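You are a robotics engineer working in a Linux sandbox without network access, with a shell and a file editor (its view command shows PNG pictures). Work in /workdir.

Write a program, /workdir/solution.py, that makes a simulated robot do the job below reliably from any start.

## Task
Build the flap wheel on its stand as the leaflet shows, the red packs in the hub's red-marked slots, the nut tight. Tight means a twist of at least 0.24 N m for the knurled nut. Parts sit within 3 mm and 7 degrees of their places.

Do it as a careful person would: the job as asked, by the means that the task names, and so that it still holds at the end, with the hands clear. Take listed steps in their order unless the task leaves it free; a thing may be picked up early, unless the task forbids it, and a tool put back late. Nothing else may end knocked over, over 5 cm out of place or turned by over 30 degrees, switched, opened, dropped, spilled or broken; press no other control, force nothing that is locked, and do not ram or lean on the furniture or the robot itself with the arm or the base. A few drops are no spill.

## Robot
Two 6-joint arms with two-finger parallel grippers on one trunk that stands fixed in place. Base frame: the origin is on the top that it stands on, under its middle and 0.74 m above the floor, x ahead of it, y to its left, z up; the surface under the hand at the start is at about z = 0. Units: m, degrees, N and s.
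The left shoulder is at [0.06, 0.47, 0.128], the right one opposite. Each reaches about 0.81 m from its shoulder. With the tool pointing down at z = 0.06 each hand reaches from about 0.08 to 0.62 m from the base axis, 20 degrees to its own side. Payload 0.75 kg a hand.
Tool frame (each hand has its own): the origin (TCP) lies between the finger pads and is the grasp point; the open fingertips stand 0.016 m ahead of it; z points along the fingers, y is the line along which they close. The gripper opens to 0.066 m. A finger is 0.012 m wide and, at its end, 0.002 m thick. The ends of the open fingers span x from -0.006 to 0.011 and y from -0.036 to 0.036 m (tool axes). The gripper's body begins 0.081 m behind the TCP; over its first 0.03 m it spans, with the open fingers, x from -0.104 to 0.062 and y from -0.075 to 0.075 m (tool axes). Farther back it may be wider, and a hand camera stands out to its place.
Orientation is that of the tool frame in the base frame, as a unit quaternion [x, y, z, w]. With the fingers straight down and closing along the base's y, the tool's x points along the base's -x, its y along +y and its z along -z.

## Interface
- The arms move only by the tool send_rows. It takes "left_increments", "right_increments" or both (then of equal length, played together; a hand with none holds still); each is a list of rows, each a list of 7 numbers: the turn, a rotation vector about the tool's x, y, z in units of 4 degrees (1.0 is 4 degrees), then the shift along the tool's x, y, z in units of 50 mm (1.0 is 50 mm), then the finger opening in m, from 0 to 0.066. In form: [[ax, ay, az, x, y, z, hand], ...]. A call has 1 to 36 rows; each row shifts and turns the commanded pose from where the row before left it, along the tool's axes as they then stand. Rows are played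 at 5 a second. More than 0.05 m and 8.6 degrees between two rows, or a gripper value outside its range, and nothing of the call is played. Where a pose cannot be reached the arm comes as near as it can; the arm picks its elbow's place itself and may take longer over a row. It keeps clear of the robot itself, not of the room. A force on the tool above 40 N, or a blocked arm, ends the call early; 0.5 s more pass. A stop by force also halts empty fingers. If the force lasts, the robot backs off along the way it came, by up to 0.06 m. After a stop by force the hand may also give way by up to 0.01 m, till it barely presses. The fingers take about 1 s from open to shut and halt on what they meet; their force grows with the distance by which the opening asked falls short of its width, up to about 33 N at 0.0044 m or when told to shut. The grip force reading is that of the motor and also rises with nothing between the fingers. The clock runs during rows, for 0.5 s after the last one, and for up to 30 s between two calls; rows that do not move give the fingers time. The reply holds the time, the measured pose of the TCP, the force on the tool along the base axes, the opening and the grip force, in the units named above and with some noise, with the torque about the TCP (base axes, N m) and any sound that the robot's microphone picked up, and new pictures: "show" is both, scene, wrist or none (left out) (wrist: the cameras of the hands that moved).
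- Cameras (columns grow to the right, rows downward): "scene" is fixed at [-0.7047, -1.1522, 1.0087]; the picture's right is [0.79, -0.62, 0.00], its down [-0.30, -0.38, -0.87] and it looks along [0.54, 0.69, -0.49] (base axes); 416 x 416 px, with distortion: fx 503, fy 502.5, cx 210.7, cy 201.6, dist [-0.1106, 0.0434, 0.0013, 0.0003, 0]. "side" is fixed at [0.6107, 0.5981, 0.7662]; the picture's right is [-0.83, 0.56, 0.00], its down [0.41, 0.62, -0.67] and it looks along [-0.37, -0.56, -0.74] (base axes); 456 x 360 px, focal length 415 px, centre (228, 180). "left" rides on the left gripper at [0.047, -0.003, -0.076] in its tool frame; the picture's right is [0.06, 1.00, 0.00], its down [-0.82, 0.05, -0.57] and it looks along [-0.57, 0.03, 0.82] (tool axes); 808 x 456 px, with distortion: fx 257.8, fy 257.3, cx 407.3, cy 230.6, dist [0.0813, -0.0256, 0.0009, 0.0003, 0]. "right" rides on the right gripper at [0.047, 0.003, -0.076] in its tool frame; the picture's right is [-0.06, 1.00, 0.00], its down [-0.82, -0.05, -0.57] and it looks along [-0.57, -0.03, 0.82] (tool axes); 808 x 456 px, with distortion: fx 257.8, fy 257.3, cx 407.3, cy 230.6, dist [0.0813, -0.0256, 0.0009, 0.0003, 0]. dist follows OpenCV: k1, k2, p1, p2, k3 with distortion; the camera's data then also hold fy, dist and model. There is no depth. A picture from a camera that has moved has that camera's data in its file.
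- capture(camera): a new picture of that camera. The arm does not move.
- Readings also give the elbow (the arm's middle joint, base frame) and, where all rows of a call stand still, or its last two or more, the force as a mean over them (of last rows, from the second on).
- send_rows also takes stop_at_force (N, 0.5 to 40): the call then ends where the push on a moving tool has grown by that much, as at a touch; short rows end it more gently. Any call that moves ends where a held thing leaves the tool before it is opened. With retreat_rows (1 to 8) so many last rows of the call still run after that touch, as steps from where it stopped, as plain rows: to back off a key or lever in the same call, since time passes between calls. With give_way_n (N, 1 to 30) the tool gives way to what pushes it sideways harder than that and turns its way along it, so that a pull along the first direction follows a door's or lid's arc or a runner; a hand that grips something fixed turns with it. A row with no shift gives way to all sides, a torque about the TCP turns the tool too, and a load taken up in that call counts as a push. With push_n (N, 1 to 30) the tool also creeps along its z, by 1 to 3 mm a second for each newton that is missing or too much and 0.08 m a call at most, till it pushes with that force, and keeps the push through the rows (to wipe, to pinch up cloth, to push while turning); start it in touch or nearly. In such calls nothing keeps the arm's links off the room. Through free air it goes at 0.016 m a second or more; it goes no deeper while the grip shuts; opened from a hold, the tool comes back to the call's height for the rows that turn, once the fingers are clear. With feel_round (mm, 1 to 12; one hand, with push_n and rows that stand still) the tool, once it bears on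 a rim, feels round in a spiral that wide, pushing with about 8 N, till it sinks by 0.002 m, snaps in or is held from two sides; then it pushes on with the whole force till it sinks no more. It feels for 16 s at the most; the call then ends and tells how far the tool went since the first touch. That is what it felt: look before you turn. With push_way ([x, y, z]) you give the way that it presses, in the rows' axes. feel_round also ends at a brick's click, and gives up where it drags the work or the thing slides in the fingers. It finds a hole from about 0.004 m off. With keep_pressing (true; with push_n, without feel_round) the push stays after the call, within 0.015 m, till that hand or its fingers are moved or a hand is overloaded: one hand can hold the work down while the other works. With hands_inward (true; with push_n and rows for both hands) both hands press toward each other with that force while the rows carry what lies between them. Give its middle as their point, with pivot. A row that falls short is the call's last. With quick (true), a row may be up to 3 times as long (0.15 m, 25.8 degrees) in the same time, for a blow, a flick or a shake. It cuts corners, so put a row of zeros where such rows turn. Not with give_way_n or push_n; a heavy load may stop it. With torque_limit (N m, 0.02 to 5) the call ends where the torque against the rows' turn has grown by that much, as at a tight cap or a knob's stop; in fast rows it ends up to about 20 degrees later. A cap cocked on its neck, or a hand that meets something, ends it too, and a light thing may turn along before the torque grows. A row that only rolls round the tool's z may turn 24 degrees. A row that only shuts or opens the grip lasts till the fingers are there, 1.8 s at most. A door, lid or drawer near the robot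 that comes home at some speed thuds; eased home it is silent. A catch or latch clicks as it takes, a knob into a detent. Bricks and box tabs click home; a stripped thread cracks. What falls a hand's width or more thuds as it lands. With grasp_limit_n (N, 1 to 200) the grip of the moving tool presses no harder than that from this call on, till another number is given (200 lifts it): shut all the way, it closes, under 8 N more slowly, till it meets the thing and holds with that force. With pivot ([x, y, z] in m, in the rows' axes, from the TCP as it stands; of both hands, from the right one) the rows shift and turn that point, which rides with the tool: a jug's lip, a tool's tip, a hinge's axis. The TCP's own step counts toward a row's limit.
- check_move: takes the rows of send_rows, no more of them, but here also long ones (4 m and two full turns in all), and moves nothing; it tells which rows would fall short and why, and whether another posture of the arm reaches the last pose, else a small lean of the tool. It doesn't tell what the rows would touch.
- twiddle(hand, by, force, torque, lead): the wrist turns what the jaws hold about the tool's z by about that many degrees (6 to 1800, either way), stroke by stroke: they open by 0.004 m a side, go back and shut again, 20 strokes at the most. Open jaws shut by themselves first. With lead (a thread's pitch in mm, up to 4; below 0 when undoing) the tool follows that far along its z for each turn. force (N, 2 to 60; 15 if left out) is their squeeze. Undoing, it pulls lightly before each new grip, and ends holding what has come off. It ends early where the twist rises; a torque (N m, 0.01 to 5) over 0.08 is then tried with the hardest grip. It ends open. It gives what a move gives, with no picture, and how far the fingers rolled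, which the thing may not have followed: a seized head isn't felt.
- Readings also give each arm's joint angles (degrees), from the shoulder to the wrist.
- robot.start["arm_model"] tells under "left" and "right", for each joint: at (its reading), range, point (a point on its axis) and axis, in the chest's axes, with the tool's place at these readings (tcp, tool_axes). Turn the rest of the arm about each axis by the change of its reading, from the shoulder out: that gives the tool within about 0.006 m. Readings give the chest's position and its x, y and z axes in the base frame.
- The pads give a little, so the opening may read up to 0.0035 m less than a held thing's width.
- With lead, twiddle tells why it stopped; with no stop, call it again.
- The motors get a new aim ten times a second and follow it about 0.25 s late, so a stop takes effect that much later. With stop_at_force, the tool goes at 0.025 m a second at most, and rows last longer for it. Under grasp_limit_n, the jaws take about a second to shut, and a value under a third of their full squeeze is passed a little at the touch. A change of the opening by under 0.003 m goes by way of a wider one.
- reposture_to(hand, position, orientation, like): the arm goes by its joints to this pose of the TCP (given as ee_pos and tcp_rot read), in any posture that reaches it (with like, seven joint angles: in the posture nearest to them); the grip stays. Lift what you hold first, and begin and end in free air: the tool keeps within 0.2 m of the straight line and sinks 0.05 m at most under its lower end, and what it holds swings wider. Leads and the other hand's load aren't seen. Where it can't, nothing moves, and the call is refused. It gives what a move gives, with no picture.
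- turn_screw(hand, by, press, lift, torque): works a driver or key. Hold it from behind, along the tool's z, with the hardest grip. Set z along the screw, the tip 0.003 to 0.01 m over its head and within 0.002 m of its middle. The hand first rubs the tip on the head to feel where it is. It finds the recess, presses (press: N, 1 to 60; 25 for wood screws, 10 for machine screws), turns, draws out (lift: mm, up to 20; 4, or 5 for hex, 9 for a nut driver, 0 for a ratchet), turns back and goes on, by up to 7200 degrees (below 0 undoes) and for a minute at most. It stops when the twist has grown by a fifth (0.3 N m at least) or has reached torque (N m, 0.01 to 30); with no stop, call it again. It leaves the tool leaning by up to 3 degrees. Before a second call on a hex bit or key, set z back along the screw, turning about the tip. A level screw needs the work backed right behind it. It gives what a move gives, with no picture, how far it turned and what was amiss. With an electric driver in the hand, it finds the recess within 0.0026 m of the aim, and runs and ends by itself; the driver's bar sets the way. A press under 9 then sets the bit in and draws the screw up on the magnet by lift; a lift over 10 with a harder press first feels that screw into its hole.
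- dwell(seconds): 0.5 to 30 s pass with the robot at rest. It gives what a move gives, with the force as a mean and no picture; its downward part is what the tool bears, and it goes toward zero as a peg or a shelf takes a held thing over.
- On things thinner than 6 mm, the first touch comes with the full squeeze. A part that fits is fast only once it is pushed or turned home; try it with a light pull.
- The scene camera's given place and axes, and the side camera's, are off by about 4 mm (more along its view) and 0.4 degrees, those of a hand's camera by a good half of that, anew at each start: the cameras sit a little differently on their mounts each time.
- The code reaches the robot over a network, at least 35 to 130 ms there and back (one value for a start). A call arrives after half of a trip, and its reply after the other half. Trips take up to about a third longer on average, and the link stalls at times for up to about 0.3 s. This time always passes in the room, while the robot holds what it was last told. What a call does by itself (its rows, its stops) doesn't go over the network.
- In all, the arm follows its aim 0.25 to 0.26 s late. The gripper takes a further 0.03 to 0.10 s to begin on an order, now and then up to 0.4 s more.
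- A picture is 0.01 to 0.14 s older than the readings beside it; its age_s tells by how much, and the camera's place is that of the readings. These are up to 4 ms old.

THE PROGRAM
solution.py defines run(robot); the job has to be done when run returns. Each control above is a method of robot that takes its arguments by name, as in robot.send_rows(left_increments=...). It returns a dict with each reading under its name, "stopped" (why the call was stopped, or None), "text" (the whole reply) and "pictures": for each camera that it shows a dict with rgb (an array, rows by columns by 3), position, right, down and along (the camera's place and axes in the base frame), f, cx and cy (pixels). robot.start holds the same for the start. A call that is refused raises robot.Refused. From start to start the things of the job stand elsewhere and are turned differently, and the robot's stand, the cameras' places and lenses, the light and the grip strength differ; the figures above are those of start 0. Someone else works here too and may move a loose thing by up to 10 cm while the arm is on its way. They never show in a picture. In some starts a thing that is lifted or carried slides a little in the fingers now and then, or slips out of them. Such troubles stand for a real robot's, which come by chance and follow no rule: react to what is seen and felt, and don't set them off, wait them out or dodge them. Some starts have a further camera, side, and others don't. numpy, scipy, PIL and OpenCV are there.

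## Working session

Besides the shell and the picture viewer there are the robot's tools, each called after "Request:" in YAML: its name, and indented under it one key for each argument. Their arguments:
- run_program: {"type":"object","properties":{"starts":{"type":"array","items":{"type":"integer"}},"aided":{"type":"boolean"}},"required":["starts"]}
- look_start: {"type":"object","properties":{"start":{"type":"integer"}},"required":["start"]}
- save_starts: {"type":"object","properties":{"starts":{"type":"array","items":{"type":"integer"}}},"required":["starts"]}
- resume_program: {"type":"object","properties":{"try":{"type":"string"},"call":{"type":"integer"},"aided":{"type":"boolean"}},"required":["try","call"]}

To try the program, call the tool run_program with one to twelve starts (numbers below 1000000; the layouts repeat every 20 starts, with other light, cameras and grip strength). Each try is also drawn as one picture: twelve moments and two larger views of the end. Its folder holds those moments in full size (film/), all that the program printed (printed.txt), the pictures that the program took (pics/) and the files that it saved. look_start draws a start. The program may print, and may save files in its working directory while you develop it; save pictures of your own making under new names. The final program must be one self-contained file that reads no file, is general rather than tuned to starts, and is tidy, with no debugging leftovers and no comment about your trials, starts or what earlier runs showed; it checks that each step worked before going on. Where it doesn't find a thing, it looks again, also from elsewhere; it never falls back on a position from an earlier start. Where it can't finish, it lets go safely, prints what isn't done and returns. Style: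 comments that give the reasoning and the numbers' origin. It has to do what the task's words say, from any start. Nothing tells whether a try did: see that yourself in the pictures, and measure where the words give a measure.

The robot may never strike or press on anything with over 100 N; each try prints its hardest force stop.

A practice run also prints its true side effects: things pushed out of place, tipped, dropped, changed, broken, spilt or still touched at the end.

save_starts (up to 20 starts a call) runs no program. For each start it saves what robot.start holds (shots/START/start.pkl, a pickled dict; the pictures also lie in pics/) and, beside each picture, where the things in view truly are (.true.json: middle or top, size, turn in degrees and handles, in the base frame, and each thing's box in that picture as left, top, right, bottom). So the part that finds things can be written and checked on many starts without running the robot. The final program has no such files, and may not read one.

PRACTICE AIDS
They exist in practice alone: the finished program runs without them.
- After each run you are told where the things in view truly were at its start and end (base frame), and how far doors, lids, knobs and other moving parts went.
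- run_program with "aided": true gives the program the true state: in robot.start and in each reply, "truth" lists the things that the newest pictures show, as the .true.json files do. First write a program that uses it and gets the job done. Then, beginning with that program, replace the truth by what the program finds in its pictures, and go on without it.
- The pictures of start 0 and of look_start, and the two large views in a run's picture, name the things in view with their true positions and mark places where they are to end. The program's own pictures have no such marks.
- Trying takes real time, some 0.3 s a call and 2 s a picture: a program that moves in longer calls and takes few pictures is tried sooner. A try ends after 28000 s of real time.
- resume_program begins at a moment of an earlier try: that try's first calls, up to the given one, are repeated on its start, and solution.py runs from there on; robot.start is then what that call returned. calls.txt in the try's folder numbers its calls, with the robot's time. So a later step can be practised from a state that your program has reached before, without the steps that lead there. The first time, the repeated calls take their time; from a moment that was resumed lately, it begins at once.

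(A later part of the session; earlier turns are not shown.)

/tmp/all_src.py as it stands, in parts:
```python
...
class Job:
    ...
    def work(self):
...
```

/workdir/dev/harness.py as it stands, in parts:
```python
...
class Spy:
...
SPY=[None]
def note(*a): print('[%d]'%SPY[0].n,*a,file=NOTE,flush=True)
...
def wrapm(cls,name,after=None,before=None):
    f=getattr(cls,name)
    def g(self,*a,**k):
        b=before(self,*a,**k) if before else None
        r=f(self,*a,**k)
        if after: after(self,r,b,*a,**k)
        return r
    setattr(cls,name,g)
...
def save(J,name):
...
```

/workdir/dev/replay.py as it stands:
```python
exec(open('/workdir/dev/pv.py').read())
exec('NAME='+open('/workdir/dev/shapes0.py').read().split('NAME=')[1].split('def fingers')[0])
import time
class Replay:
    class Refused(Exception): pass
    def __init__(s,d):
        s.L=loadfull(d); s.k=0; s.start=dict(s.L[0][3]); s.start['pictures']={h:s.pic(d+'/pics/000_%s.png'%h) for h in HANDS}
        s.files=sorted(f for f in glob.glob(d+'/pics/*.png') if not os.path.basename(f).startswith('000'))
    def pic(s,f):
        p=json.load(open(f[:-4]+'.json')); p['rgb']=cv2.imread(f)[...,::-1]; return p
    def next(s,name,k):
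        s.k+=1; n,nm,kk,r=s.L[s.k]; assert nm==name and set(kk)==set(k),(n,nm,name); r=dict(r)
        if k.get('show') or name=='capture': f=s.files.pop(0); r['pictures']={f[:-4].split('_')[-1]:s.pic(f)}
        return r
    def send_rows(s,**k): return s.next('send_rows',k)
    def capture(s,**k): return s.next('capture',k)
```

```bash
cd /workdir && cat src/j_job.py
```

```text
# ---------------------------------------------------------------- the job

class Trouble(Exception):
    """A step went wrong in a way that a fresh look and another try may mend."""


# Where the left hand takes its first pictures: the TCP's place, yaw and pitch. The right one mirrors them.
# Between them they show the bench from the robot to the leaflet, and the stand's usual area from all sides.
PARK = (0.25, 0.40, 0.24)
SURVEY = [((0.27, 0.34, 0.22), 45, 8), ((0.22, 0.12, 0.19), 20, 10), ((0.27, 0.16, 0.20), -70, 0),
          ((0.24, 0.13, 0.21), -150, 12), ((0.12, 0.18, 0.24), -90, 15), ((0.12, 0.22, 0.24), 0, 25),
          ((0.27, 0.24, 0.24), 0, 33), ((0.31, 0.22, 0.24), 0, 5), ((0.34, 0.26, 0.24), 10, -22), (PARK, 0, 0)]
# The narrow places that a part's underside meets (the stud's top, the square's, the hub's): their height,
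# and how wide a miss the play and the chamfers catch there.
MOUTHS = dict(flange=((STUD_TOP, 6 * MM), (SQUARE_TOP, 3 * MM)), hub=((STUD_TOP, 3.5 * MM), (SQUARE_TOP, 1.8 * MM)),
              red=((SEAT["cover"], 1.5 * MM),), green=((SEAT["cover"], 1.5 * MM),),
              cover=((STUD_TOP, 2 * MM),), spacer=((STUD_TOP, 1.5 * MM),), nut=((STUD_TOP, 1.5 * MM),))
STROKE = 140 * DEG  # the wrist turns the nut from so far on one side to so far on the other
THREAD = 8 * MM  # the nut takes the thread so high over its seat
TIGHT = 0.24  # N m
# How far a held part may have moved in the tool's frame: if it has kept still, and if it has slid.
STILL = np.array([0.3 * DEG, 0.5 * DEG, 0.5 * DEG, 0.7 * MM, 0.3 * MM, 0.7 * MM])
SLID = np.array([1 * DEG, 4 * DEG, 3 * DEG, 2 * MM, 0.7 * MM, 2 * MM])


class Job:
    def __init__(self, robot):
        self.robot = robot
        self.arms = [Arm(robot, hand) for hand in HANDS]
        self.fixtures = [Thing("mast", np.eye(4))] \
            + [Thing("foot", shift(*arm.chain.shoulder[:2], 0)) for arm in self.arms]
        self.stand, self.loose, self.built = None, [], []
        self.lost = []  # parts that are not where they were last known to be
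        self.tight = False
        self.troubles = []  # for each, how many parts had been fitted

    def things(self, without=None):
        every = self.fixtures + ([self.stand] if self.stand else []) + self.loose + self.built
        return [thing for thing in every if thing is not without]

    def neighbours(self, part):
        return [thing for thing in self.things(part) if apart(thing.T, part.T) < thing.shape.radius + 0.08]

    def lose(self, part):
        self.loose.remove(part)
        self.lost.append(part)

    # ------------------------------------------------------------ moving and looking

    def look(self, arm):
        pictures = arm.reply.get("pictures") or {}
        if arm.hand not in pictures:
            pictures = self.robot.capture(camera=arm.hand)["pictures"]
        view = View(arm, pictures[arm.hand])
        view.blocked = finger_mask(view, arm.mount, arm.width)
        return view

    def go(self, arm, path, **options):
        done = arm.follow(path, **options)
        self.check_hold(arm)
        if not done and not arm.reply["stopped"]:
            arm.barred.append(arm.tool(path[-1]))
        if not done:
            raise Trouble(arm.reply["stopped"] or "a pose was out of reach")

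    def check_hold(self, arm):
        held = arm.held
        if held and arm.width < WIDTH[held.kind] / 2:
            self.lost.append(Thing(held.kind, arm.T @ held.T))
            arm.held = None
            raise Trouble(f"the {held.kind} has slipped out of the fingers")

    def park(self, arm):
        goal = hand_down(np.multiply(PARK, (1, arm.side, 1)))
        if np.linalg.norm(gap(arm.T, goal)[3:]) > 30 * MM:
            self.go(arm, route(arm, goal, self.things()))

    def travel(self, arm, goal, **options):
        """Takes a hand through free air to a pose, with the other one out of the way."""
        self.park(self.arms[arm is self.arms[0]])
        self.go(arm, route(arm, goal, self.things()), **options)

    # ------------------------------------------------------------ the first look round

    def look_round(self, again=0):
        """Pictures of the whole bench. Each time again, they are taken from a little higher and farther out."""
        views = []
        for arm in self.arms:
            arm.grip = OPEN
            self.park(self.arms[arm is self.arms[0]])
            self.park(arm)
            for position, yaw, pitch in SURVEY:
                position = np.add(position, np.multiply(again % 4, (-0.01, 0.025, 0.01))) * (1, arm.side, 1)
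                goal = hand_down(position, (yaw + 12 * (again % 4)) * arm.side * DEG, pitch * DEG)
                if not again or arm.reaches(goal):
                    self.go(arm, arm.swing(arm.solve(goal)), look=True)
                    views.append(self.look(arm))
        return views

    def survey(self):
        views = []
        for arm in self.arms:
            view = View(arm, self.robot.start["pictures"][arm.hand])
            arm.mount = arm.first_mount = find_mount(view, arm.mount, arm.width)[0]
            views.append(self.look(arm))
        for arm in self.arms:
            self.go(arm, arm.swing(arm.solve(hand_down(np.multiply(PARK, (1, arm.side, 1))))))
        for again in range(3):
            views += self.look_round(again)
            for arm in self.arms:
                arm.table_tint, arm.dazzled = table_tint([view for view in views if view.arm is arm])
            self.stand, sightings = find_stand(self.arms, views, self.fixtures)
            if self.stand:
                break
        else:
            raise Trouble("the stand is nowhere to be seen")
        self.fixtures += [find_leaflet(self.arms, views, self.fixtures)[0]] + find_bins(views)
        self.loose = find_parts(views, STEPS, self.things())
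        calibrate(self.arms, views, sightings + sight_parts(views, self.loose, self.fixtures + [self.stand]))
        for kind in dict.fromkeys(STEPS):
            missing = STEPS.count(kind) - sum(part.kind == kind for part in self.loose)
            self.lost += [Thing(kind, self.stand.T) for _ in range(missing)]

    # ------------------------------------------------------------ looking again

    def review(self, views):
        """Looks in these views for the lost parts: on the table, on the stand's plate and on what is built."""
        ledges = [(PLATE_TOP, covered([self.stand], 0))]
        for top in {SEAT[part.kind] + HEIGHT[part.kind] for part in self.built[-2:]}:
            ledges.append((top, covered(self.built, 0)))
        for part in find_parts(views, [part.name for part in self.lost], self.things(), ledges):
            self.lost.remove(min((p for p in self.lost if p.name == part.name), key=lambda p: apart(p.T, part.T)))
            self.loose.append(part)

    def look_at(self, point, count=3):
        """Pictures of a point of the bench and a hand's breadth round it, from different sides."""
        ways = []
        for arm in self.arms:
            for yaw in np.arange(-180, 180, 30) * DEG:
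                for pitch in (25 * DEG, 5 * DEG):
                    T = hand_down((0, 0, 0), yaw, pitch) @ arm.mount
                    ray = T[:3, :3] @ unit((0, -0.42, 1))  # through the middle of what the fingers leave free
                    T = pose(T[:3, :3], point - 0.28 * ray) @ inv(arm.mount)
                    cost = rate(arm, T, 0, OPEN, self.things())
                    if cost is not None:
                        ways.append((cost + arm.dazzled + np.linalg.norm(T[:3, 3] - arm.T[:3, 3]), arm, T))
        views = []
        while ways and len(views) < count:
            _, arm, T = min(ways, key=lambda way: way[0])
            arm.grip = OPEN
            self.travel(arm, T, look=True)
            views.append(self.look(arm))
            ways = [(cost + 2 * (other is not arm), other, B) for cost, other, B in ways
                    if abs(wrap(heading(B) - heading(T))) > 45 * DEG]
        return views

    def search(self):
        """Looks for each newly lost part round where it was; for one that the next step needs, everywhere."""
        stage = len(self.built)
        kind, again = STEPS[stage], self.troubles.count(stage)

        def needed():
            return len(self.built) == stage and not any(part.name == kind for part in self.loose)

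        views = self.look_round(again) if again > 2 and self.lost else []
        for part in list(self.lost):
            if part in self.lost and (not part.sought or part.name == kind and needed()):
                part.sought = True
                close = self.look_at(part.T[:3, 3] * (1, 1, 0))
                if part.kind == kind and part.T[2, 3] > 20 * MM and apart(part.T, self.stand.T) < 0.08:
                    self.find_on_wheel(close, part, self.seats(kind)[:4 if kind in PACKS else 1])
                views += close
                self.review(views)
        if needed():
            self.review(views + self.look_round(again + 1))
        if needed():
            raise Trouble(f"the {kind} is nowhere to be seen")

    # ------------------------------------------------------------ choosing

    def seats(self, kind):
        """The poses in which the next part of this kind may end."""
        if kind not in PACKS:
            return alike(kind, raised(self.stand.T, SEAT[kind]))
        hub = next((thing.T for thing in self.built if thing.kind == "hub"), raised(self.stand.T, SEAT["hub"]))
        first = 0 if kind == "red" else 45  # the hub's marks lie on its axes
        slots = [hub @ spin((first + 90 * k) * DEG) @ shift(PACK_RADIUS, 0, 0) for k in range(4)]
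        return [T for T in slots if all(apart(T, thing.T) > 15 * MM for thing in self.built)]

    def ways_to_fit(self, kind, without=None):
        """For each arm and hold with which a part can be fitted: (cost, arm, hold, seat)."""
        rise = MOUTHS[kind][0][0] - SEAT[kind] + 6 * MM
        ways, things = [], self.things(without)
        for arm in self.arms:
            for cost, hold in holds(kind, True):
                way = best_way(arm, self.seats(kind), raised(hold, 2 * MM), rise, [WIDTH[kind] + LOOSEN], things)
                if way:
                    ways.append((cost + way[0], arm, hold, way[1]))
        return sorted(ways, key=lambda way: way[0])

    def can_fit(self, arm, seat):
        """Whether the held part can still be fitted as it now sits in the jaws."""
        kind, tool = arm.held.kind, seat @ inv(arm.held.T)
        pitch = np.arcsin(tool[2, 0])  # below -14 degrees, the stud hides a pack's root from the camera
        rise = MOUTHS[kind][0][0] - SEAT[kind] + 6 * MM
        if kind in PACKS and pitch < -14 * DEG or kind == "nut" and lean(tool @ DOWN) > 5 * DEG:
            return False
        return arm.spare(raised(tool, rise)) > 4 * MM and hand_clearance(tool, arm.width, self.things()) > -3 * MM

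    def way_to_pick(self, arm, part, hold, T=None, extra=()):
        poses = alike(part.kind, part.T if T is None else T)
        openings = {min(span(part.kind, hold) + room, OPEN) for room in (18 * MM, 10 * MM)}
        return best_way(arm, poses, hold, HOVER, sorted(openings, reverse=True), self.things(part) + list(extra))

    def plan(self, kind):
        """The next move, as (arm, part, hold, pick, where to, whether that is its seat)."""
        plans = [plan for part in self.loose if self.in_the_way(part, kind) for plan in self.relays(part)]
        parts = [part for part in self.loose if part.name == kind]
        for part in parts if not plans else ():
            for cost, arm, hold, seat in self.ways_to_fit(kind, part) if part.kind == kind else ():
                pick = self.way_to_pick(arm, part, hold)
                if pick:  # a part that is stuck on the way to its seat comes first
                    plans.append((cost + pick[0] - part.T[2, 3] / MM, (arm, part, hold, pick, seat, True)))
        plans = plans or [plan for part in parts for plan in self.relays(part)]
        return min(plans, key=lambda plan: plan[0])[1] if plans else None

    def in_the_way(self, part, kind):
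        """Whether a part has fallen over, lies on the stand, or would be shut in by the growing wheel."""
        if part.kind in FALLEN or part.kind != kind and part.T[2, 3] > 4 * MM:
            return True
        return kind in PACKS and apart(part.T, self.stand.T) < 0.16 and part.T[2, 3] < 20 * MM \
            and not any(self.picks(part, holds(part.kind, False), [self.wheel()]))

    def picks(self, part, some_holds, extra=()):
        """The ways to take a part up by one of these holds, lazily: (cost, arm, hold, pick)."""
        for cost, hold in some_holds:
            for arm in self.arms:
                pick = self.way_to_pick(arm, part, hold, extra=extra)
                if pick:
                    yield cost + pick[0], arm, hold, pick

    def wheel(self):
        """The room that the finished wheel takes."""
        return Thing("wheel", self.stand.T)

    def onward(self, part):
        """The holds by which a part will be taken from where it is put down."""
        if part.kind in FALLEN:
            return [(cost, arm, hold, None) for cost, hold in tipping_holds()[::4] for arm in self.arms]
        return self.ways_to_fit(part.kind, part)

    def relays(self, part):
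        """Ways to move a part to a place on the table from which it can be taken on."""
        plans = []
        if part.kind in FALLEN:
            upright = Thing(part.name, part.T)
            fits = self.ways_to_fit(part.name, part)
            for cost, arm, hold, pick in sorted(self.picks(part, tipping_holds()), key=lambda way: way[0])[:4]:
                for total, plan in self.places(upright, [(cost, arm, stood_up(hold), pick)], fits):
                    plans.append((total, (arm, part, hold, pick, plan[4] @ stood_up(hold) @ inv(hold), False)))
        if plans:
            return plans
        picks = sorted(self.picks(part, holds(part.kind, False)), key=lambda way: way[0])
        return self.places(part, picks[:12], self.onward(part))

    def places(self, part, picks, fits):
        """Free spots that one of the picks can reach, and from which one of the fits can go on."""
        kind, wheel = part.kind, [self.wheel()]
        things = self.things(part) + wheel
        free = cv2.distanceTransform((~covered(things, 0)).astype(np.uint8), cv2.DIST_L2, 3) * CELL
        cells = (free > part.shape.radius + 12 * MM) & (np.abs(MAP - (0.28, 0)) < (0.18, 0.36)).all(2)
        cells &= (np.indices(cells.shape) % 5 == 0).all(0)
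        turns = np.arange(0, 360, 360 if kind in ALIKE else 30) * DEG
        spots = np.array([shift(*xy, 0) @ spin(yaw) for xy in MAP[cells] for yaw in turns])
        base_cost = np.repeat(3 * np.exp(-(free[cells] - part.shape.radius) / (20 * MM)), len(turns))

        def ease(ways):
            """For each spot, the least cost at which one of these ways of holding reaches it."""
            least = np.full(len(spots), np.inf)
            for cost, arm, hold, _ in ways:
                for like in alike(kind, np.eye(4))[::ALIKE.get(kind, 1) // 12 + 1]:
                    tools = raised(spots @ like @ hold, HOVER)
                    here = cost + 2 * np.exp(-arm.spare(tools) / (20 * MM))
                    least = np.minimum(least, np.where(arm.reaches(tools), here, np.inf))
            return least

        costs, plans = base_cost + ease(picks) + ease(fits), []
        for n in np.argsort(costs)[:120]:
            if np.isinf(costs[n]) or len(plans) >= 4:
                break
            onward = next((cost + way[0] for cost, arm, hold, _ in fits
                           for way in [self.way_to_pick(arm, part, hold, spots[n], wheel)] if way), None)
            for cost, arm, hold, pick in picks if onward is not None else ():
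                put = best_way(arm, alike(kind, spots[n]), hold, HOVER, [span(kind, hold) + LOOSEN], things)
                if put:
                    plans.append((base_cost[n] + onward + cost + put[0], (arm, part, hold, pick, put[1], False)))
                    break
        return plans
```

```bash
cd /workdir && cat src/k_do.py
```

```text
    # ------------------------------------------------------------ picking and putting down

    def measure(self, view, part):
        """A part's pose in a close view, in which the arm's last errors show as a slight lean and lift.

        None if it is gone, or fits plainly better a little way off: then someone has moved it.
        """
        near = self.neighbours(part)
        turns = np.arange(-8, 9, 4) if ALIKE.get(part.kind, 1) < 24 else [0]
        here = lock_on_part([view], part.kind, part.T, near, 8 * MM, turns)
        wide = lock_on_part([view], part.kind, part.T, near, 24 * MM)
        if wide.overall > here.overall + 0.12 and vacant(Thing(part.kind, wide.T), near):
            return None
        sigma = [0.2 * DEG, 0.2 * DEG, 3 * DEG * (len(turns) > 1), 2 * MM, 2 * MM, 1.2 * MM]
        fit = fit_pose([view], part.shape, here.T, sigma, near, (4, 3, 2, 1.5))
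        return fit if fit.overall * paint_share([view], part.kind, fit.T) > 0.25 else None

    def pick(self, arm, part, hold, way):
        _, part.T, arm.grip = way
        self.travel(arm, raised(part.T @ hold, HOVER), look=True)
        fit = self.measure(self.look(arm), part)
        if not fit:
            self.lose(part)
            raise Trouble(f"the {part.kind} is not where it was")
        part.T = fit.T
        tool = part.T @ hold
        over = raised(tool, max(HEIGHT[part.kind] + 4 * MM - apply(hold, TIP * UP)[2], 0))
        self.go(arm, arm.straight(over))
        arm.settle(over, (1 * DEG, 1.2 * MM, 2.5 * MM), tries=4)
        self.go(arm, arm.straight(tool), pace=8 * MM, touch=True)
        arm.settle(tool, (1 * DEG, 1.5 * MM, 1 * MM), tries=3)
        arm.jaws(0)
        if not -5 * MM < arm.width - span(part.kind, hold) < 2 * MM:
            self.lose(part)
            raise Trouble(f"the jaws closed to {arm.width / MM:.0f} mm on the {part.kind}")
        held = inv(arm.T) @ part.T
        held[1, 3] = 0
        arm.held = Thing(part.kind, held)
        self.loose.remove(part)
        self.go(arm, arm.straight(raised(arm.T, HOVER)), look=True)
        self.gauge_held(self.look(arm))

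    def gauge_held(self, view):
        """Finds the part's pose in the jaws. One picture tells its tilt poorly, so a slide has to be plain."""
        arm, held = view.arm, view.arm.held
        self.check_hold(arm)
        others = [(view, thing.shape, view.back @ thing.T) for thing in [self.stand] + self.built]

        def fitted(T, sigma):
            fit = Fit(lambda x: [(view, held.shape, inv(arm.mount) @ nudge(x) @ T)], sigma, hidden=lambda x: others)
            fit.T = nudge(fit.x) @ T
            return fit

        small = held.shape.radius < 20 * MM  # its tilt does not show at all, nor has its weight a lever to tilt it
        turns = np.outer([0] if small else np.arange(-16, 17, 4) * DEG, held.T[1, :3])
        doubt = np.repeat([0.35 if small else 1, 1], 3)
        shifts = lattice((9 * MM, 1.5 * MM), None, (12 * MM, 2 * MM)) @ view.tool[:3, :3].T
        starts = seek([view], held.shape, view.tool @ held.T, turns, shifts, keep=2)
        slid = best_of(fitted(T, SLID * doubt) for T in [held.T] + [inv(view.tool) @ T for T in starts])
        still = fitted(held.T, STILL * doubt)
        fit = slid if slid.overall > max(still.overall + 0.05, 0.4) else still
        held.T = fit.T
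        return fit

    def let_go(self, arm, rise):
        """Opens the jaws and lifts the hand. Till it has been seen again, the part counts as lost."""
        self.lost.append(Thing(arm.held.kind, arm.T @ arm.held.T))
        arm.held = None
        arm.jaws(arm.width + LOOSEN + 2 * MM)
        self.go(arm, arm.straight(raised(arm.T, rise)), pace=15 * MM, look=True)

    def put_down(self, arm, T):
        self.travel(arm, raised(T @ inv(arm.held.T), HOVER), look=True)
        self.gauge_held(self.look(arm))
        tool = T @ inv(arm.held.T)
        self.go(arm, arm.straight(raised(tool, 5 * MM)))
        arm.edge_toward(raised(tool, -1.5 * MM), (0.7 * DEG, 3 * MM, 1 * MM), touch=True)
        self.let_go(arm, HOVER)
        part = self.lost[-1] = at_rest(self.lost[-1])
        fit = self.measure(self.look(arm), part)
        if not fit:
            raise Trouble(f"the {part.kind} does not stand where it was put")
        part.T = level(fit.T)
        self.lost.remove(part)
        self.loose.append(part)

    # ------------------------------------------------------------ fitting

    def gauge(self, view):
        """Fits the stand, and the hub with its play on the square, to one picture.

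        The result's `local` is the small motion from the map's frame to that in which this arm works here.
        """
        held = view.arm.held
        pivot = raised(self.stand.T, SEAT["cover"])
        hub = [thing for thing in self.built if thing.kind == "hub"]
        rest = [thing for thing in self.built + self.loose if thing not in hub and apart(thing.T, pivot) < 0.16]
        in_hand = [(view, held.shape, view.back @ view.tool @ held.T)] if held else []

        def local(x):
            return pivot @ nudge(x[:6]) @ inv(pivot)

        def play(x):
            return nudge([0, 0, *x[6:], 0])

        def scene(x):
            back = view.back @ local(x)
            return [(view, self.stand.shape, back @ self.stand.T)] + [(view, h.shape, back @ h.T @ play(x)) for h in hub]

        def hidden(x):
            return in_hand + [(view, thing.shape, view.back @ local(x) @ thing.T) for thing in rest]

        fit = Fit(scene, [0.25 * DEG] * 3 + [1.5 * MM] * 3 + [2 * DEG, 0.3 * MM, 0.3 * MM], (8, 5, 3, 2, 1.5),
                  hidden=hidden)
        fit.local = local(fit.x)
        fit.hub = fit.local @ hub[0].T @ play(fit.x) @ inv(hub[0].T) if hub else None
        return fit

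    def aim(self, arm, seat):
        """By a new picture: the tool's pose with the held part seated, and the part's leading point on the tool."""
        view, held = self.look(arm), arm.held
        self.gauge_held(view)
        fit = self.gauge(view)
        there = (fit.hub if held.kind in PACKS else fit.local) @ seat
        return there @ inv(held.T), apply(held.T, ROOT if held.kind in PACKS else (0, 0, 0))

    def enter(self, arm, seat, mouth, catch, tool, at):
        """Takes the held part's underside through a mouth that lies so high over its seat.

        The arm gives way by about 1 mm a newton, so an aim below the mouth is a light push on a part that misses.
        """
        kind = arm.held.kind
        push = 4 * MM if kind in PACKS else 6 * MM  # a pack's root is on a lever that turns it in the jaws
        within = (0.8 * DEG, catch / 3, 1.5 * MM)
        for aside in np.array([(0, 0), (0, 0), (-1, 0), (1, 0), (0, 1), (0, -1)]) * MM:
            if not self.can_fit(arm, seat):
                break
            over = raised(seat @ shift(*aside, 0) @ inv(seat) @ tool, mouth)
            self.go(arm, arm.straight(raised(over, 4 * MM)), pace=8 * MM)
            arm.settle(raised(over, 3.5 * MM), within, at)
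            arm.edge_toward(raised(over, -push), within, at, touch=True, look=True)
            tool, at = self.aim(arm, seat)
            off = apply(arm.T, at) - apply(tool, at)
            if off[2] < mouth - 1.7 * MM and np.hypot(*off[:2]) < catch + 1 * MM:
                return tool, at
            self.go(arm, arm.straight(raised(arm.T, 8 * MM)), pace=8 * MM)
        raise Trouble(f"the {kind} does not go on")

    def height_of(self, view, part, frame):
        """The fit of a part on the spindle, with its `height` over the seat and the `belief` in it.

        By edges and colour, a part that is there gets 0.65 to 1.2, and an empty seat at most 0.55.
        """
        others = [Thing(thing.kind, frame @ thing.T) for thing in [self.stand] + self.built if thing is not part]
        seat = frame @ part.T
        starts = [seat] + seek([view], part.shape, seat, [0 * UP], np.outer(np.arange(3, 40, 1.5) * MM, UP))
        sigma = [1 * DEG, 1 * DEG, 2 * DEG * (part.kind in PACKS + ("hub",)), 0.5 * MM, 0.4 * MM, 2 * MM]
        fits = [fit_pose([view], part.shape, T, sigma, others) for T in starts]
        for fit in fits:
            fit.height = gap(seat, fit.T)[5]
            fit.belief = (fit.overall + 0.3 * paint_share([view], part.kind, fit.T)) * (len(fit.edges[0]) > 40)
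        return max(fits, key=lambda fit: fit.belief)

    def fit_on(self, arm, seat):
        kind = arm.held.kind
        top = MOUTHS[kind][0][0] - SEAT[kind]
        self.travel(arm, raised(seat @ inv(arm.held.T), top + 14 * MM), look=True)
        tool, at = self.aim(arm, seat)
        for height, catch in MOUTHS[kind]:
            tool, at = self.enter(arm, seat, height - SEAT[kind], catch, tool, at)
        if kind == "nut":  # a first turn under a light push catches the thread
            arm.edge_toward(raised(tool, THREAD - 3 * MM), (0.8 * DEG, 0.5 * MM, 1.5 * MM), at, touch=True)
            self.stroke(arm)
        else:
            self.go(arm, arm.straight(raised(tool, -2.5 * MM)), pace=6 * MM, touch=True)
        self.let_go(arm, top + 4 * MM)
        if not self.find_on_wheel([self.look(arm)], self.lost[-1], [seat]):
            raise Trouble(f"the {kind} is not in its seat")

    def find_on_wheel(self, views, part, seats):
        """Looks for a lost part in and over some seats. It counts as fitted only once it is seen in one."""
        found = []
        for view in views:
            gauged = self.gauge(view)
            frame = gauged.hub if part.kind in PACKS else gauged.local
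            found += [(self.height_of(view, Thing(part.kind, seat), frame), frame, seat) for seat in seats]
        fit, frame, seat = max(found, key=lambda way: way[0].belief)
        if fit.belief < 0.6:
            return False
        self.lost.remove(part)
        part.T = inv(frame) @ fit.T
        seated = fit.height < 3.2 * MM + THREAD * (part.kind == "nut")
        if seated:
            part.T = seat @ spin(gap(seat, part.T)[2] * (part.kind == "hub"))  # the hub has play on the square
        (self.built if seated else self.loose).append(part)
        return seated

    # ------------------------------------------------------------ tightening

    def stroke(self, arm):
        """Turns the nut clockwise as far as the wrist goes. True if it has come to be tight."""
        return not arm.roll(min(STROKE - arm.wrist_turn, 2 * STROKE), 8 * DEG, torque_limit=0.25) and self.pull(arm)

    def tighten(self):
        """Runs the nut down in strokes of the wrist, and pulls it tight."""
        nut = self.built[-1]
        _, arm, hold, seat = self.ways_to_fit("nut", nut)[0]
        arm.grip, tight = WIDTH["nut"] + 16 * MM, False
        over = raised(seat @ hold, 25 * MM)
        if np.linalg.norm(gap(arm.T, over)[3:]) > 20 * MM:
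            self.travel(arm, over, look=True)
        middle = apply(self.gauge(self.look(arm)).local @ seat, UP * (3 * MM + TIP))
        for count in range(12):  # 8 mm at a pitch of 1.25 mm are 8 strokes
            arm.roll(-STROKE - arm.wrist_turn, 23 * DEG)
            tool = hand_down(middle, heading(arm.T @ DOWN))
            if not count:
                self.go(arm, arm.straight(tool), pace=8 * MM)
            arm.settle(tool, (1 * DEG, 1 * MM, 2 * MM), tries=4)
            arm.jaws(0)
            held = arm.width > WIDTH["nut"] - 5 * MM
            tight = held and self.stroke(arm)
            arm.jaws(WIDTH["nut"] + 16 * MM)
            if tight or not held:
                break
        self.go(arm, arm.straight(raised(arm.T, 25 * MM)), pace=15 * MM, look=True)
        view = self.look(arm)
        fit = self.height_of(view, nut, self.gauge(view).local)
        self.tight = tight and fit.height < 3.2 * MM
        if not self.tight:
            self.lost.append(self.built.pop())
            raise Trouble("the nut is not down and tight")

    def pull(self, arm):
        """Turns on in small steps. True once the twist is well over what is asked."""
        for _ in range(6):
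            arm.roll(3 * DEG, 1 * DEG)
            twist = arm.reply[arm.hand + "_ft_torque"][2]
            if twist > TIGHT + 0.2:
                break
        return twist > TIGHT + 0.1  # the joint's friction is up to 0.1 N m of the reading

    # ------------------------------------------------------------ the whole job

    def step(self):
        """Does the leaflet's next step."""
        stage = len(self.built)
        if stage == len(STEPS):
            return self.tighten()
        for _ in range(10):
            self.search()
            if len(self.built) > stage:
                return None
            plan = self.plan(STEPS[stage])
            if not plan:
                break
            arm, part, hold, way, T, final = plan
            self.pick(arm, part, hold, way)
            if final:
                return self.fit_on(arm, T)
            self.put_down(arm, T)
        raise Trouble(f"no hand can take the {STEPS[stage]}")

    def recover(self):
        """After a trouble: frees the hands, and puts down what they still hold."""
        for arm in self.arms:
            if not arm.held and not arm.grip:
                arm.jaws(arm.width + 2 * LOOSEN)
            if arm.T[2, 3] < 0.17:
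                self.go(arm, arm.straight(lifted(arm, arm.T, 0.17)), pace=15 * MM)
            if arm.held:
                self.set_aside(arm)

    def set_aside(self, arm):
        part, grip = Thing(arm.held.kind, arm.T @ arm.held.T), [(0, arm, inv(arm.held.T), None)]
        plans = self.places(part, grip, self.onward(part)) or self.places(part, grip, grip)
        if not plans:
            raise Trouble(f"there is no place to put the {part.kind} down")
        self.put_down(arm, min(plans, key=lambda plan: plan[0])[1][4])

    def work(self):
        self.survey()
        stage, troubled = 0, False
        while not self.tight and self.troubles.count(stage) < 8:
            stage = len(self.built)
            try:
                if troubled:
                    self.recover()
                self.step()
                troubled = False
            except (Trouble, self.robot.Refused) as trouble:
                print("Trouble:", trouble)
                self.troubles.append(stage)
                troubled = True
        for arm in self.arms:
            self.park(arm)
```

```bash
cd /workdir && for f in harness run1 run4 run5 ed sum pv; do echo "#### $f"; cat dev/$f.py; done; ls runs | tail -30
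```

```text
#### harness

# ======== dev harness
import pickle, sys, time, traceback, os
np.set_printoptions(formatter={'float':lambda x:'%.2f'%x}, linewidth=200)
U6=np.array([DEG]*3+[MM]*3)
class Spy:
    def __init__(s,robot,n=0): s.robot=robot; s.n=n; s.start=robot.start; s.Refused=robot.Refused; s.log=open('calls.log','w'); s.full=open('full.pkl','wb'); pickle.dump((n,'start',{},{k:v for k,v in robot.start.items() if k!='pictures'}),s.full)
    def __getattr__(s,name):
        f=getattr(s.robot,name)
        def g(**k):
            t0=time.time(); r=f(**k); dt=time.time()-t0; s.n+=1; s.last=r; pickle.dump((s.n,name,k,{a:b for a,b in r.items() if a!='pictures'}),s.full); s.full.flush()
            rows=k.get('left_increments') or k.get('right_increments'); h='left' if 'left_increments' in k or k.get('hand')=='left' else 'right'
            extra=[l for l in r.get('text','').split('\n') if not l.startswith(('left_','right_','chest','time_s','left j','right j'))]
            print(s.n,'%.1f'%dt,r.get('time_s'),name,h,len(rows) if rows else '',{a:b for a,b in k.items() if 'incr' not in a},r.get(h+'_ee_pos'),r.get(h+'_gripper_width'),r.get(h+'_grasp_force'),r.get(h+'_force'),r.get('stopped'),extra,file=s.log,flush=True)
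            return r
        return g
SPY=[None]
def note(*a): print('[%d]'%SPY[0].n,*a,file=NOTE,flush=True)
NOTE=open('notes.txt','w')
def overlay(view,fit,name):
    sc=2; im=cv2.resize(view.rgb[:330,150:660,::-1],None,fx=sc,fy=sc,interpolation=cv2.INTER_CUBIC)
    for e,T,s in [t for f in (fit if isinstance(fit,list) else [fit]) for t in zip(f.edges,f.poses,f.support)]:
        if e.view is view:
            for p,k in zip(view.project(apply(T,e.P)),s):
                cv2.circle(im,tuple(int(v) for v in ((p-(150,0)+.5)*sc-.5)*16),14,(0,255,0) if k>.4 else (255,0,255),-1,cv2.LINE_AA,4)
    os.makedirs('ov',exist_ok=True); cv2.imwrite('ov/%04d_%s.jpg'%(SPY[0].n,name),im,[1,88])
def wrapm(cls,name,after=None,before=None):
    f=getattr(cls,name)
    def g(self,*a,**k):
        b=before(self,*a,**k) if before else None
        r=f(self,*a,**k)
        if after: after(self,r,b,*a,**k)
        return r
    setattr(cls,name,g)
def a_measure(J,fit,b,view,part):
    if fit: overlay(view,fit,'measure_'+part.kind); note('measure',part.kind,'q%.2f'%fit.overall,gap(part.T,fit.T)/U6)
    else: note('measure',part.kind,'NONE')
LAST={}
def a_gauge(J,fit,b,view,*a,**k):
    overlay(view,[fit]+([LAST['held']] if view.arm.held and LAST.get('view') is view else []),'gauge'); note('gauge q',np.array(fit.quality),[len(e) for e in fit.edges],'local',fit.x[:6]/U6,'hub',fit.x[6:9]/U6[2:5])
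def a_held(J,fit,b,view):
    LAST.update(held=fit,view=view); overlay(view,fit,'held'); D=fit.T@inv(b); note('held q%.2f'%fit.overall,len(fit.edges[0]),np.r_[turn_vec(D),D[:3,3]]/U6,'w %.1f'%(view.arm.width/MM))
def a_aim(J,r,b,arm,seat):
    tool,at=r; d=seat[:3,:3].T@(apply(arm.T,at)-apply(tool,at)); note('   part at',d/MM+(0,0,SEAT[arm.held.kind]/MM),'turn',seat[:3,:3].T@error(tool,arm.T)[:3]/DEG)
wrapm(Job,'measure',a_measure); wrapm(Job,'gauge',a_gauge); wrapm(Job,'gauge_held',a_held,lambda J,view:view.arm.held.T.copy()); wrapm(Job,'aim',a_aim)
def a_height(J,fit,b,view,part,frame): overlay(view,fit,'height'); note('SEATED',part.kind,'q%.2f'%fit.belief,len(fit.edges[0]),'height %.1f'%(fit.height/MM),gap(frame@part.T,fit.T)/U6)
wrapm(Job,'height_of',a_height)
wrapm(Job,'review',lambda J,r,b,views:note('review lost',[p.kind for p in J.lost],[(p.kind,p.T[:3,3]*100,round(lean(p.T)/DEG)) for p in J.loose if p not in b]),lambda J,views:list(J.loose))
wrapm(Job,'put_down',None,lambda J,arm,T:note('PUT',arm.held.kind,T[:2,3]*100))
_Ti=Trouble.__init__
def _ti(s,*a): _Ti(s,*a); note('TROUBLE',*a)
Trouble.__init__=_ti
wrapm(Job,'pick',None,lambda J,arm,part,hold,way:note('PICK',arm.hand,part.kind,part.T[:2,3]*100,'pitch %.0f'%(lean(hold@DOWN)/DEG)))
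wrapm(Arm,'jaws',lambda A,r,b,o,**k:note('jaws %.1f -> %.1f'%(o/MM,A.width/MM),A.reply[A.hand+'_grasp_force']))
wrapm(Arm,'settle',lambda A,r,b,goal,within,at=(0,0,0),**k:note('settle',SPY[0].n-b,error(A.T@shift(*at),goal@shift(*at))/U6),lambda *a,**k:SPY[0].n)
def save(J,name):
    rs=[J.robot]; J.robot=None
    reps=[a.reply for a in J.arms]
    for a in J.arms: a.robot=None; a.reply={k:v for k,v in a.reply.items() if k!='pictures'}
    def plain(t): return (t.kind,t.T,None if t.kind in SHAPES else t.shape.__dict__)
    st=dict(n=SPY[0].n,job={k:(v if k not in('stand','loose','built','fixtures','arms','lost') else None) for k,v in J.__dict__.items()},stand=plain(J.stand),loose=[plain(t) for t in J.loose],lost=[plain(t) for t in J.lost],built=[plain(t) for t in J.built],fixtures=[plain(t) for t in J.fixtures],
        arms=[dict({k:v for k,v in a.__dict__.items() if k not in('chain','held')},chain=a.chain.__dict__,held=a.held and plain(a.held)) for a in J.arms])
    pickle.dump(st,open('state_%s_%04d.pkl'%(name,SPY[0].n),'wb'))
    J.robot=rs[0]
    for a,r in zip(J.arms,reps): a.robot=rs[0]; a.reply=r
def restore(robot,f):
    st=pickle.load(open(f,'rb')); J=Job.__new__(Job); J.__dict__.update(st['job']); J.robot=robot
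    def thing(p):
        if p is None: return None
        sh=None
        if p[2]: sh=Shape(1); sh.__dict__.update(p[2])
        return Thing(p[0],p[1],sh)
    J.stand=thing(st['stand'])
    for k in ('loose','built','fixtures','lost'): setattr(J,k,[thing(p) for p in st.get(k,[])])
    J.arms=[]
    for d in st['arms']:
        a=Arm.__new__(Arm); a.__dict__.update(d); a.robot=robot; c=Chain.__new__(Chain); c.__dict__.update(d['chain']); a.chain=c; a.held=thing(d['held']); J.arms.append(a)
    if robot is not None: robot.n=st['n']
    return J
#### run1
T0=time.time()
def a_step(J,r,b,kind):
    save(J,kind); note('done',kind,'%.0f'%(time.time()-T0))
wrapm(Job,'step',a_step)
wrapm(Job,'survey',lambda J,r,b:(save(J,'survey'),note('survey',len(J.loose),'%.0f'%(time.time()-T0))))
wrapm(Job,'recover',None,lambda J:save(J,'trouble'))
wrapm(Job,'pull',lambda J,r,b,arm:note('PULL',r,arm.reply[arm.hand+'_ft_torque']))
def run(robot):
    SPY[0]=robot=Spy(robot)
    try: Job(robot).work()
    except Exception: traceback.print_exc()
    import resource
    print('time %.0f cpu %.0f rss %d'%(time.time()-T0,time.process_time(),resource.getrusage(0).ru_maxrss/1000))
#### run4
def run(robot):
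    SPY[0]=robot=Spy(robot)
    J=restore(robot,STATE); J.__dict__.setdefault('troubles',[]); J.__dict__.setdefault('tight',False)
    for a in J.arms:
        a.read(robot.start); a.aim=a.q; a.__dict__.setdefault('dazzled',False)
    J.survey=lambda:None
    try: J.work()
    except Exception: traceback.print_exc()
#### run5
# practice only: the harness opens the jaws now and then, to stage a slip
import random
class Dropper(Spy):
    J=None; drops=0; last_drop=-99
    def send_rows(s,**k):
        f=Spy.__getattr__(s,'send_rows'); h='left' if 'left_increments' in k else 'right'; rows=k[h+'_increments']; J=s.J
        arm=J.arms[h=='right']; held=arm.held; moving=any(any(r[:6]) for r in rows)
        if held and moving and rows[0][6]==0 and s.n>s.last_drop+12 and s.drops<MOST and held.name in WHICH:
            z=(arm.T@held.T)[2,3]; way=sum(np.linalg.norm(r[3:6]) for r in rows)*.05
            p=P_CARRY if way>.07 else P_SMALL if z>.06 else 0
            if random.random()<p:
                n=random.randint(1,len(rows)); rows=[list(r) for r in rows[:n+2]]
                for r in rows[n-1:]: r[6]=min(arm.width+.012,.066)
                f(**{h+'_increments':rows}); s.drops+=1; s.last_drop=s.n
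                r=dict(f(**{h+'_increments':[[0,0,0,0,0,0,0]]})); r['stopped']='the held thing left the tool'
                note('STAGED',held.kind,'row',n,'way %.0f'%(way/MM),'z %.0f'%(z/MM),'r %.0f'%(np.linalg.norm(np.array(r[h+'_ee_pos'][:2])-J.stand.T[:2,3])/MM))
                return r
        r=f(**k)
        if r.get('truth'): s.truth=r['truth']
        return r
def a_review(J,r,b,views):
    for p in J.loose:
        if p not in b:
            tr=getattr(SPY[0],'truth',None); tr=tr['things'] if isinstance(tr,dict) else tr or []
            t=[t for t in tr if p.name in t['name'] and 'centre' in t]; t=t and min(t,key=lambda t:np.linalg.norm(np.array(t['centre'][:2])-p.T[:2,3]))
            note('review found',p.kind,p.T[:3,3]*100,'yaw %.0f lean %.0f r %.0f'%(heading(p.T)/DEG,lean(p.T)/DEG,apart(p.T,J.stand.T)/MM),'TRUE',t and (np.array(t['centre'])*100,t.get('tilt')))
wrapm(Job,'review',a_review,lambda J,views:list(J.loose))
def run(robot):
    SPY[0]=robot=Dropper(robot); robot.J=Job(robot)
    try: robot.J.work()
    except Exception: traceback.print_exc()
    print('time %.0f cpu %.0f'%(time.time()-T0,time.process_time()))
#### ed
def sub(p,a,b,n=1):
    p='/workdir/src/'+p; s=open(p).read(); assert s.count(a)==n,(p,a,s.count(a)); open(p,'w').write(s.replace(a,b))
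#### sum
import sys,glob,re
for d in sorted(glob.glob('/workdir/runs/%s_start*'%sys.argv[1])):
    L=open(d+'/notes.txt').read().split('\n'); out=[]
    for l in L:
        m=re.match(r'\[(\d+)\] (.*)',l)
        if not m: continue
        n,t=m.groups()
        if t.startswith('SEATED'): w=t.split(); out.append('%s:%s/%s'%(w[1][0],w[2][1:],w[5]))
        elif t.startswith('PUT'): out.append('put-'+t.split()[1][0])
        elif t.startswith(('TROUBLE','review','PULL','survey','STAGED')): out.append('\n   ['+n+'] '+t[:150]+'\n  ')
    print(d.split('/')[-1],' '.join(out))
#### pv
exec(open('/workdir/dev/lib.py').read()); exec(open('/workdir/dev/full.py').read())
_h=open('/workdir/dev/harness.py').read(); exec(_h[_h.index('def restore'):])
U6=np.array([DEG]*3+[MM]*3)
np.set_printoptions(formatter={'float':lambda x:'%.2f'%x}, linewidth=200)
def views_of(d,J,only=None):
    L=loadfull(d); files=sorted(f for f in glob.glob(d+'/pics/*.png') if not os.path.basename(f).startswith('000'))
    shots=[(n,('left' if 'left_increments' in k else 'right') if name=='send_rows' else k['camera']) for n,name,k,r in L if k.get('show') or name=='capture']
    files=files[-len(shots):]; last={}
    rep={}
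    for n,name,k,r in L:
        if 'left_ee_pos' in r: last=r
        rep[n]=last
    for (n,h),f in zip(shots,files):
        assert h in f
        if only is not None and n not in only: continue
        arm=J.arms[h=='right']; arm.read(rep[n]); p=json.load(open(f[:-4]+'.json')); p['rgb']=cv2.imread(f)[...,::-1]
        v=View(arm,p); v.blocked=finger_mask(v,arm.mount,arm.width); yield n,v
024_start51
024_start60
024_start69
024_start83
024_start90
024_start93
025_start22
025_start25
025_start26
025_start32
025_start35
025_start36
025_start37
025_start38
025_start47
025_start68
026_start11
026_start14
026_start18
026_start19
026_start21
026_start22
026_start23
026_start24
026_start25
026_start26
026_start27
026_start28
027_start11
027_start14
```

```bash
cd /workdir && cat > dev/hooks.py <<'EOF'
T0=time.time()
def a_step(J,r,b):
    kind=J.built[-1].kind; save(J,kind); note('done',kind,'%.0f'%(time.time()-T0))
wrapm(Job,'step',a_step)
wrapm(Job,'survey',lambda J,r,b:(save(J,'survey'),note('survey',len(J.loose),'%.0f'%(time.time()-T0))))
wrapm(Job,'recover',None,lambda J:save(J,'trouble'))
wrapm(Job,'pull',lambda J,r,b,arm:note('PULL',r,arm.reply[arm.hand+'_ft_torque']))
EOF
cat > dev/run1.py <<'EOF'
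def run(robot):
    SPY[0]=robot=Spy(robot)
    try: Job(robot).work()
    except Exception: traceback.print_exc()
    import resource
    print('time %.0f cpu %.0f rss %d'%(time.time()-T0,time.process_time(),resource.getrusage(0).ru_maxrss/1000))
EOF
cat dev/lib.py dev/full.py dev/t23.py | head -70; ls runs/027_start11; grep -n "STAGED\|review\|TROUBLE\|SEATED" runs/027_start11/notes.txt | cut -c1-190 | head -60
```

```text
import glob,pickle,json,sys,os
_src=''.join(open(_f).read() for _f in sorted(glob.glob('/workdir/src/*.py'))); open('/tmp/all_src.py','w').write(_src); exec(compile(_src,'/tmp/all_src.py','exec'))
np.set_printoptions(precision=4, suppress=True, linewidth=170)
def campose(p):
    R=np.c_[p['right'],p['down'],p['along']]; U,_,Vt=np.linalg.svd(R); return pose(U@Vt,p['position'])
def toolpose(r,h): return pose(Rotation.from_quat(r[h+'_tcp_rot']).as_matrix(),r[h+'_ee_pos'])
def draw(view,items,box=None,sc=3,gain=1.0):
    x0,y0,x1,y1=box or (0,0,*view.size)
    im=view.rgb[y0:y1,x0:x1,::-1]
    if gain!=1: im=(255*(im/255.)**(1/gain)).astype(np.uint8)
    im=cv2.resize(im,None,fx=sc,fy=sc,interpolation=cv2.INTER_CUBIC)
    for e,T in items:
        if not len(e): continue
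        uv=view.project(apply(T,e.P)); s=e.support(T) if hasattr(e,'weight') else np.ones(len(uv))
        for p,k in zip(uv,s):
            q=((p-(x0,y0)+.5)*sc-.5)*16
            cv2.circle(im,tuple(int(v) for v in q),int(16*(1 if sc>1.5 else .6)),(0,255,0) if k>.4 else (255,0,255),-1,cv2.LINE_AA,4)
    return im
def tile(ims,cols,out='/workdir/v/a.png'):
    H=max(i.shape[0] for i in ims);W=max(i.shape[1] for i in ims)
    ims=[cv2.copyMakeBorder(i,0,H-i.shape[0],0,W-i.shape[1],0) for i in ims]
    while len(ims)%cols: ims.append(np.zeros_like(ims[0]))
    cv2.imwrite(out,np.vstack([np.hstack(ims[i:i+cols]) for i in range(0,len(ims),cols)]))
def loadfull(d):
    L=[]; f=open(d+'/full.pkl','rb')
    while True:
        try: L.append(pickle.load(f))
        except EOFError: return L
class FR: pass
def track(L):
    """per call: hand, aim (joint), q, reply"""
    start=L[0][3]; out=[]; arms={}
    for h in HANDS:
        a=Arm.__new__(Arm); a.hand=h; a.chain=Chain(start,h); a.errors,a.offsets,a.base=np.zeros(15),np.zeros(6),np.eye(4); a.read(start); a.cmd=toolpose(start,h); a.aim=a.q.copy(); arms[h]=a
    for n,name,k,r in L[1:]:
        for h in HANDS:
            rows=k.get(h+'_increments')
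            if rows is None: continue
            a=arms[h]; q0=a.q.copy(); aim0=a.aim.copy()
            for row in rows: a.cmd=a.cmd@pose(turn(np.array(row[:3])*4*DEG),np.array(row[3:6])*.05)
            a.aim=a.solve(a.cmd); a.read(r)
            T,J=a.chain.forward(a.q,True)
            out.append(dict(n=n,h=h,rows=len(rows),q0=q0,aim0=aim0,q=a.q.copy(),aim=a.aim.copy(),r=r,J=J,T=T,k=k))
    return out
# survey up to the fixtures, cached per start
exec(open('/workdir/dev/replay.py').read())
def front(d):
    r=Replay(d); J=Job(r); views=[]
    for arm in J.arms:
        view = View(arm, r.start["pictures"][arm.hand]); arm.mount = arm.first_mount = find_mount(view, arm.mount, arm.width)[0]; views.append(J.look(arm))
    for arm in J.arms: J.go(arm, arm.swing(arm.solve(hand_down(np.multiply(PARK, (1, arm.side, 1))))))
    views+=J.look_round()
    for arm in J.arms: arm.table_tint,arm.dazzled=table_tint([v for v in views if v.arm is arm])
    return J,views
def leafof(s):
    for f in glob.glob(f'/workdir/shots/{s}/pics/*.true.json'):
        for t in json.load(open(f))['things']:
            if t['name']=='leaflet': return shift(*t['centre'][:2],0)@spin((t['yaw']+90)*DEG)@shift(-.0965,0,0)
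def cached(d):
    J,views=front(d); c=pickle.load(open(d+'/cache.pkl','rb'))
    for a,e in zip(J.arms,c['arms']): a.__dict__.update(e)
    for v in views: v.update()
    J.stand=Thing('stand',c['stand']); J.fixtures+=[Thing('leaflet',c['leaflet'])]+find_bins(views)
    return J,views
DIRS=sorted(glob.glob('/workdir/runs/02[45]_start*'))
if __name__=='__main__':
  for d in DIRS[int(sys.argv[1])::int(sys.argv[2])]:
    s=int(d.split('start')[1]); t=time.time(); J,views=front(d)
    J.stand,S=find_stand(J.arms,views,J.fixtures); t1=time.time()-t
    L,q=find_leaflet(J.arms,views,J.fixtures); B=find_bins(views)
calls.log
calls.txt
film
film.png
full.pkl
notes.txt
ov
pics
printed.txt
solution.py
20:[38] SEATED flange q1.18 118 height 0.3 [-0.11 0.10 -0.00 -0.29 0.31 0.32]
50:[74] SEATED hub q1.16 424 height 0.6 [-0.08 0.03 -0.27 0.16 0.19 0.56]
66:[86] SEATED red q0.82 132 height 0.4 [0.11 0.45 0.13 0.10 -0.26 0.41]
73:[95] STAGED red row 5 way 353 z 47 r 237
74:[95] TROUBLE the red has slipped out of the fingers
76:[100] review lost [] [('red', array([26.21, 7.30, 7.30]), 0)]
77:[100] review found red [26.21 7.30 7.30] yaw 87 lean 0 r 25 TRUE (array([24.50, 4.60, 5.50]), 2)
80:[101] TROUBLE the red is not where it was
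82:[105] SEATED red q0.18 203 height 2.9 [0.25 0.02 0.95 -0.01 -0.08 2.90]
83:[105] SEATED red q0.16 140 height 14.9 [-0.51 0.09 -0.72 0.05 0.18 14.86]
84:[105] SEATED red q0.34 117 height 0.0 [0.68 -0.30 1.35 -0.15 -0.20 0.02]
86:[105] SEATED red q0.19 168 height 6.0 [0.06 -0.37 0.54 -0.15 0.00 6.01]
87:[105] SEATED red q0.18 224 height 2.9 [0.07 -0.22 -0.78 -0.53 0.15 2.87]
88:[105] SEATED red q0.25 180 height 3.9 [-0.31 -0.16 -0.33 -0.10 0.10 3.90]
90:[105] SEATED red q0.17 122 height -3.4 [-0.18 -2.13 -0.23 -0.83 0.06 -3.36]
91:[105] SEATED red q0.17 196 height 3.9 [0.24 -0.75 0.58 -0.28 -0.07 3.91]
92:[105] SEATED red q0.35 200 height 33.2 [0.13 -0.25 -0.38 0.22 0.11 33.18]
93:[105] review lost [] [('red', array([32.81, 36.65, 0.00]), 0)]
94:[105] review found red [32.81 36.65 0.00] yaw 68 lean 0 r 287 TRUE (array([32.50, 35.30, 2.80]), 90)
97:[106] TROUBLE the red is not where it was
98:[133] review lost ['red'] []
105:[140] STAGED red row 17 way 373 z 46 r 54
106:[140] TROUBLE the red has slipped out of the fingers
109:[166] SEATED red q0.14 232 height 6.0 [-0.26 -0.35 -0.24 -0.15 0.06 6.04]
110:[166] SEATED red q0.24 171 height 7.9 [0.09 -0.11 0.57 -0.09 -0.04 7.86]
111:[166] SEATED red q0.15 143 height -1.4 [-0.06 -0.91 0.02 -0.31 -0.02 -1.41]
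113:[166] SEATED red q0.19 178 height 26.6 [0.04 0.47 0.18 0.13 0.03 26.62]
114:[166] SEATED red q0.13 198 height 2.8 [-0.27 -0.76 -0.82 -0.30 0.09 2.79]
115:[166] SEATED red q0.80 68 height 39.3 [0.07 0.44 -0.59 0.19 -0.01 39.34]
117:[166] SEATED red q0.25 258 height 22.3 [-0.43 -1.39 -1.73 -0.83 0.31 22.29]
118:[166] SEATED red q0.18 288 height 39.4 [-0.29 -0.29 1.64 -0.25 -0.04 39.42]
119:[166] SEATED red q0.00 0 height 0.0 [0.00 0.00 0.00 0.00 0.00 0.00]
120:[166] review lost [] [('fallen red', array([36.86, 6.67, 0.00]), 0)]
121:[166] review found fallen red [36.86 6.67 0.00] yaw 103 lean 0 r 125 TRUE (array([36.70, 6.40, 0.60]), 90)
129:[173] STAGED fallen red row 23 way 369 z 43 r 264
130:[173] TROUBLE the fallen red has slipped out of the fingers
132:[200] review lost ['fallen red'] []
135:[201] TROUBLE the red is not where it was
143:[233] STAGED red row 12 way 439 z 46 r 230
144:[233] TROUBLE the red has slipped out of the fingers
146:[262] review lost ['fallen red', 'red', 'red'] []
148:[265] SEATED red q0.22 109 height 2.1 [0.39 -0.63 0.87 -0.20 -0.09 2.13]
149:[265] SEATED red q0.21 225 height 3.4 [0.02 -0.37 -0.07 -0.15 0.00 3.45]
150:[265] SEATED red q0.20 261 height 23.6 [0.06 -0.26 1.88 -0.14 -0.10 23.60]
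152:[265] SEATED red q0.16 233 height 4.2 [-0.09 -0.63 0.52 -0.38 -0.01 4.22]
153:[265] SEATED red q0.16 162 height 13.3 [0.17 0.13 0.11 0.10 0.00 13.30]
154:[265] SEATED red q0.23 204 height 5.3 [-0.04 -0.68 0.06 -0.23 -0.02 5.31]
156:[265] SEATED red q0.17 193 height 2.8 [0.15 -0.15 0.62 -0.09 -0.05 2.84]
157:[265] SEATED red q0.24 194 height 3.3 [0.28 0.44 0.24 -0.14 -0.06 3.31]
158:[265] SEATED red q0.28 228 height 3.4 [0.13 -0.15 -0.34 -0.55 -0.05 3.38]
159:[265] review lost ['fallen red', 'red', 'red'] []
160:[268] review lost ['fallen red', 'red', 'red'] []
161:[289] review lost ['fallen red', 'red', 'red'] []
162:[289] TROUBLE the red is nowhere to be seen
```

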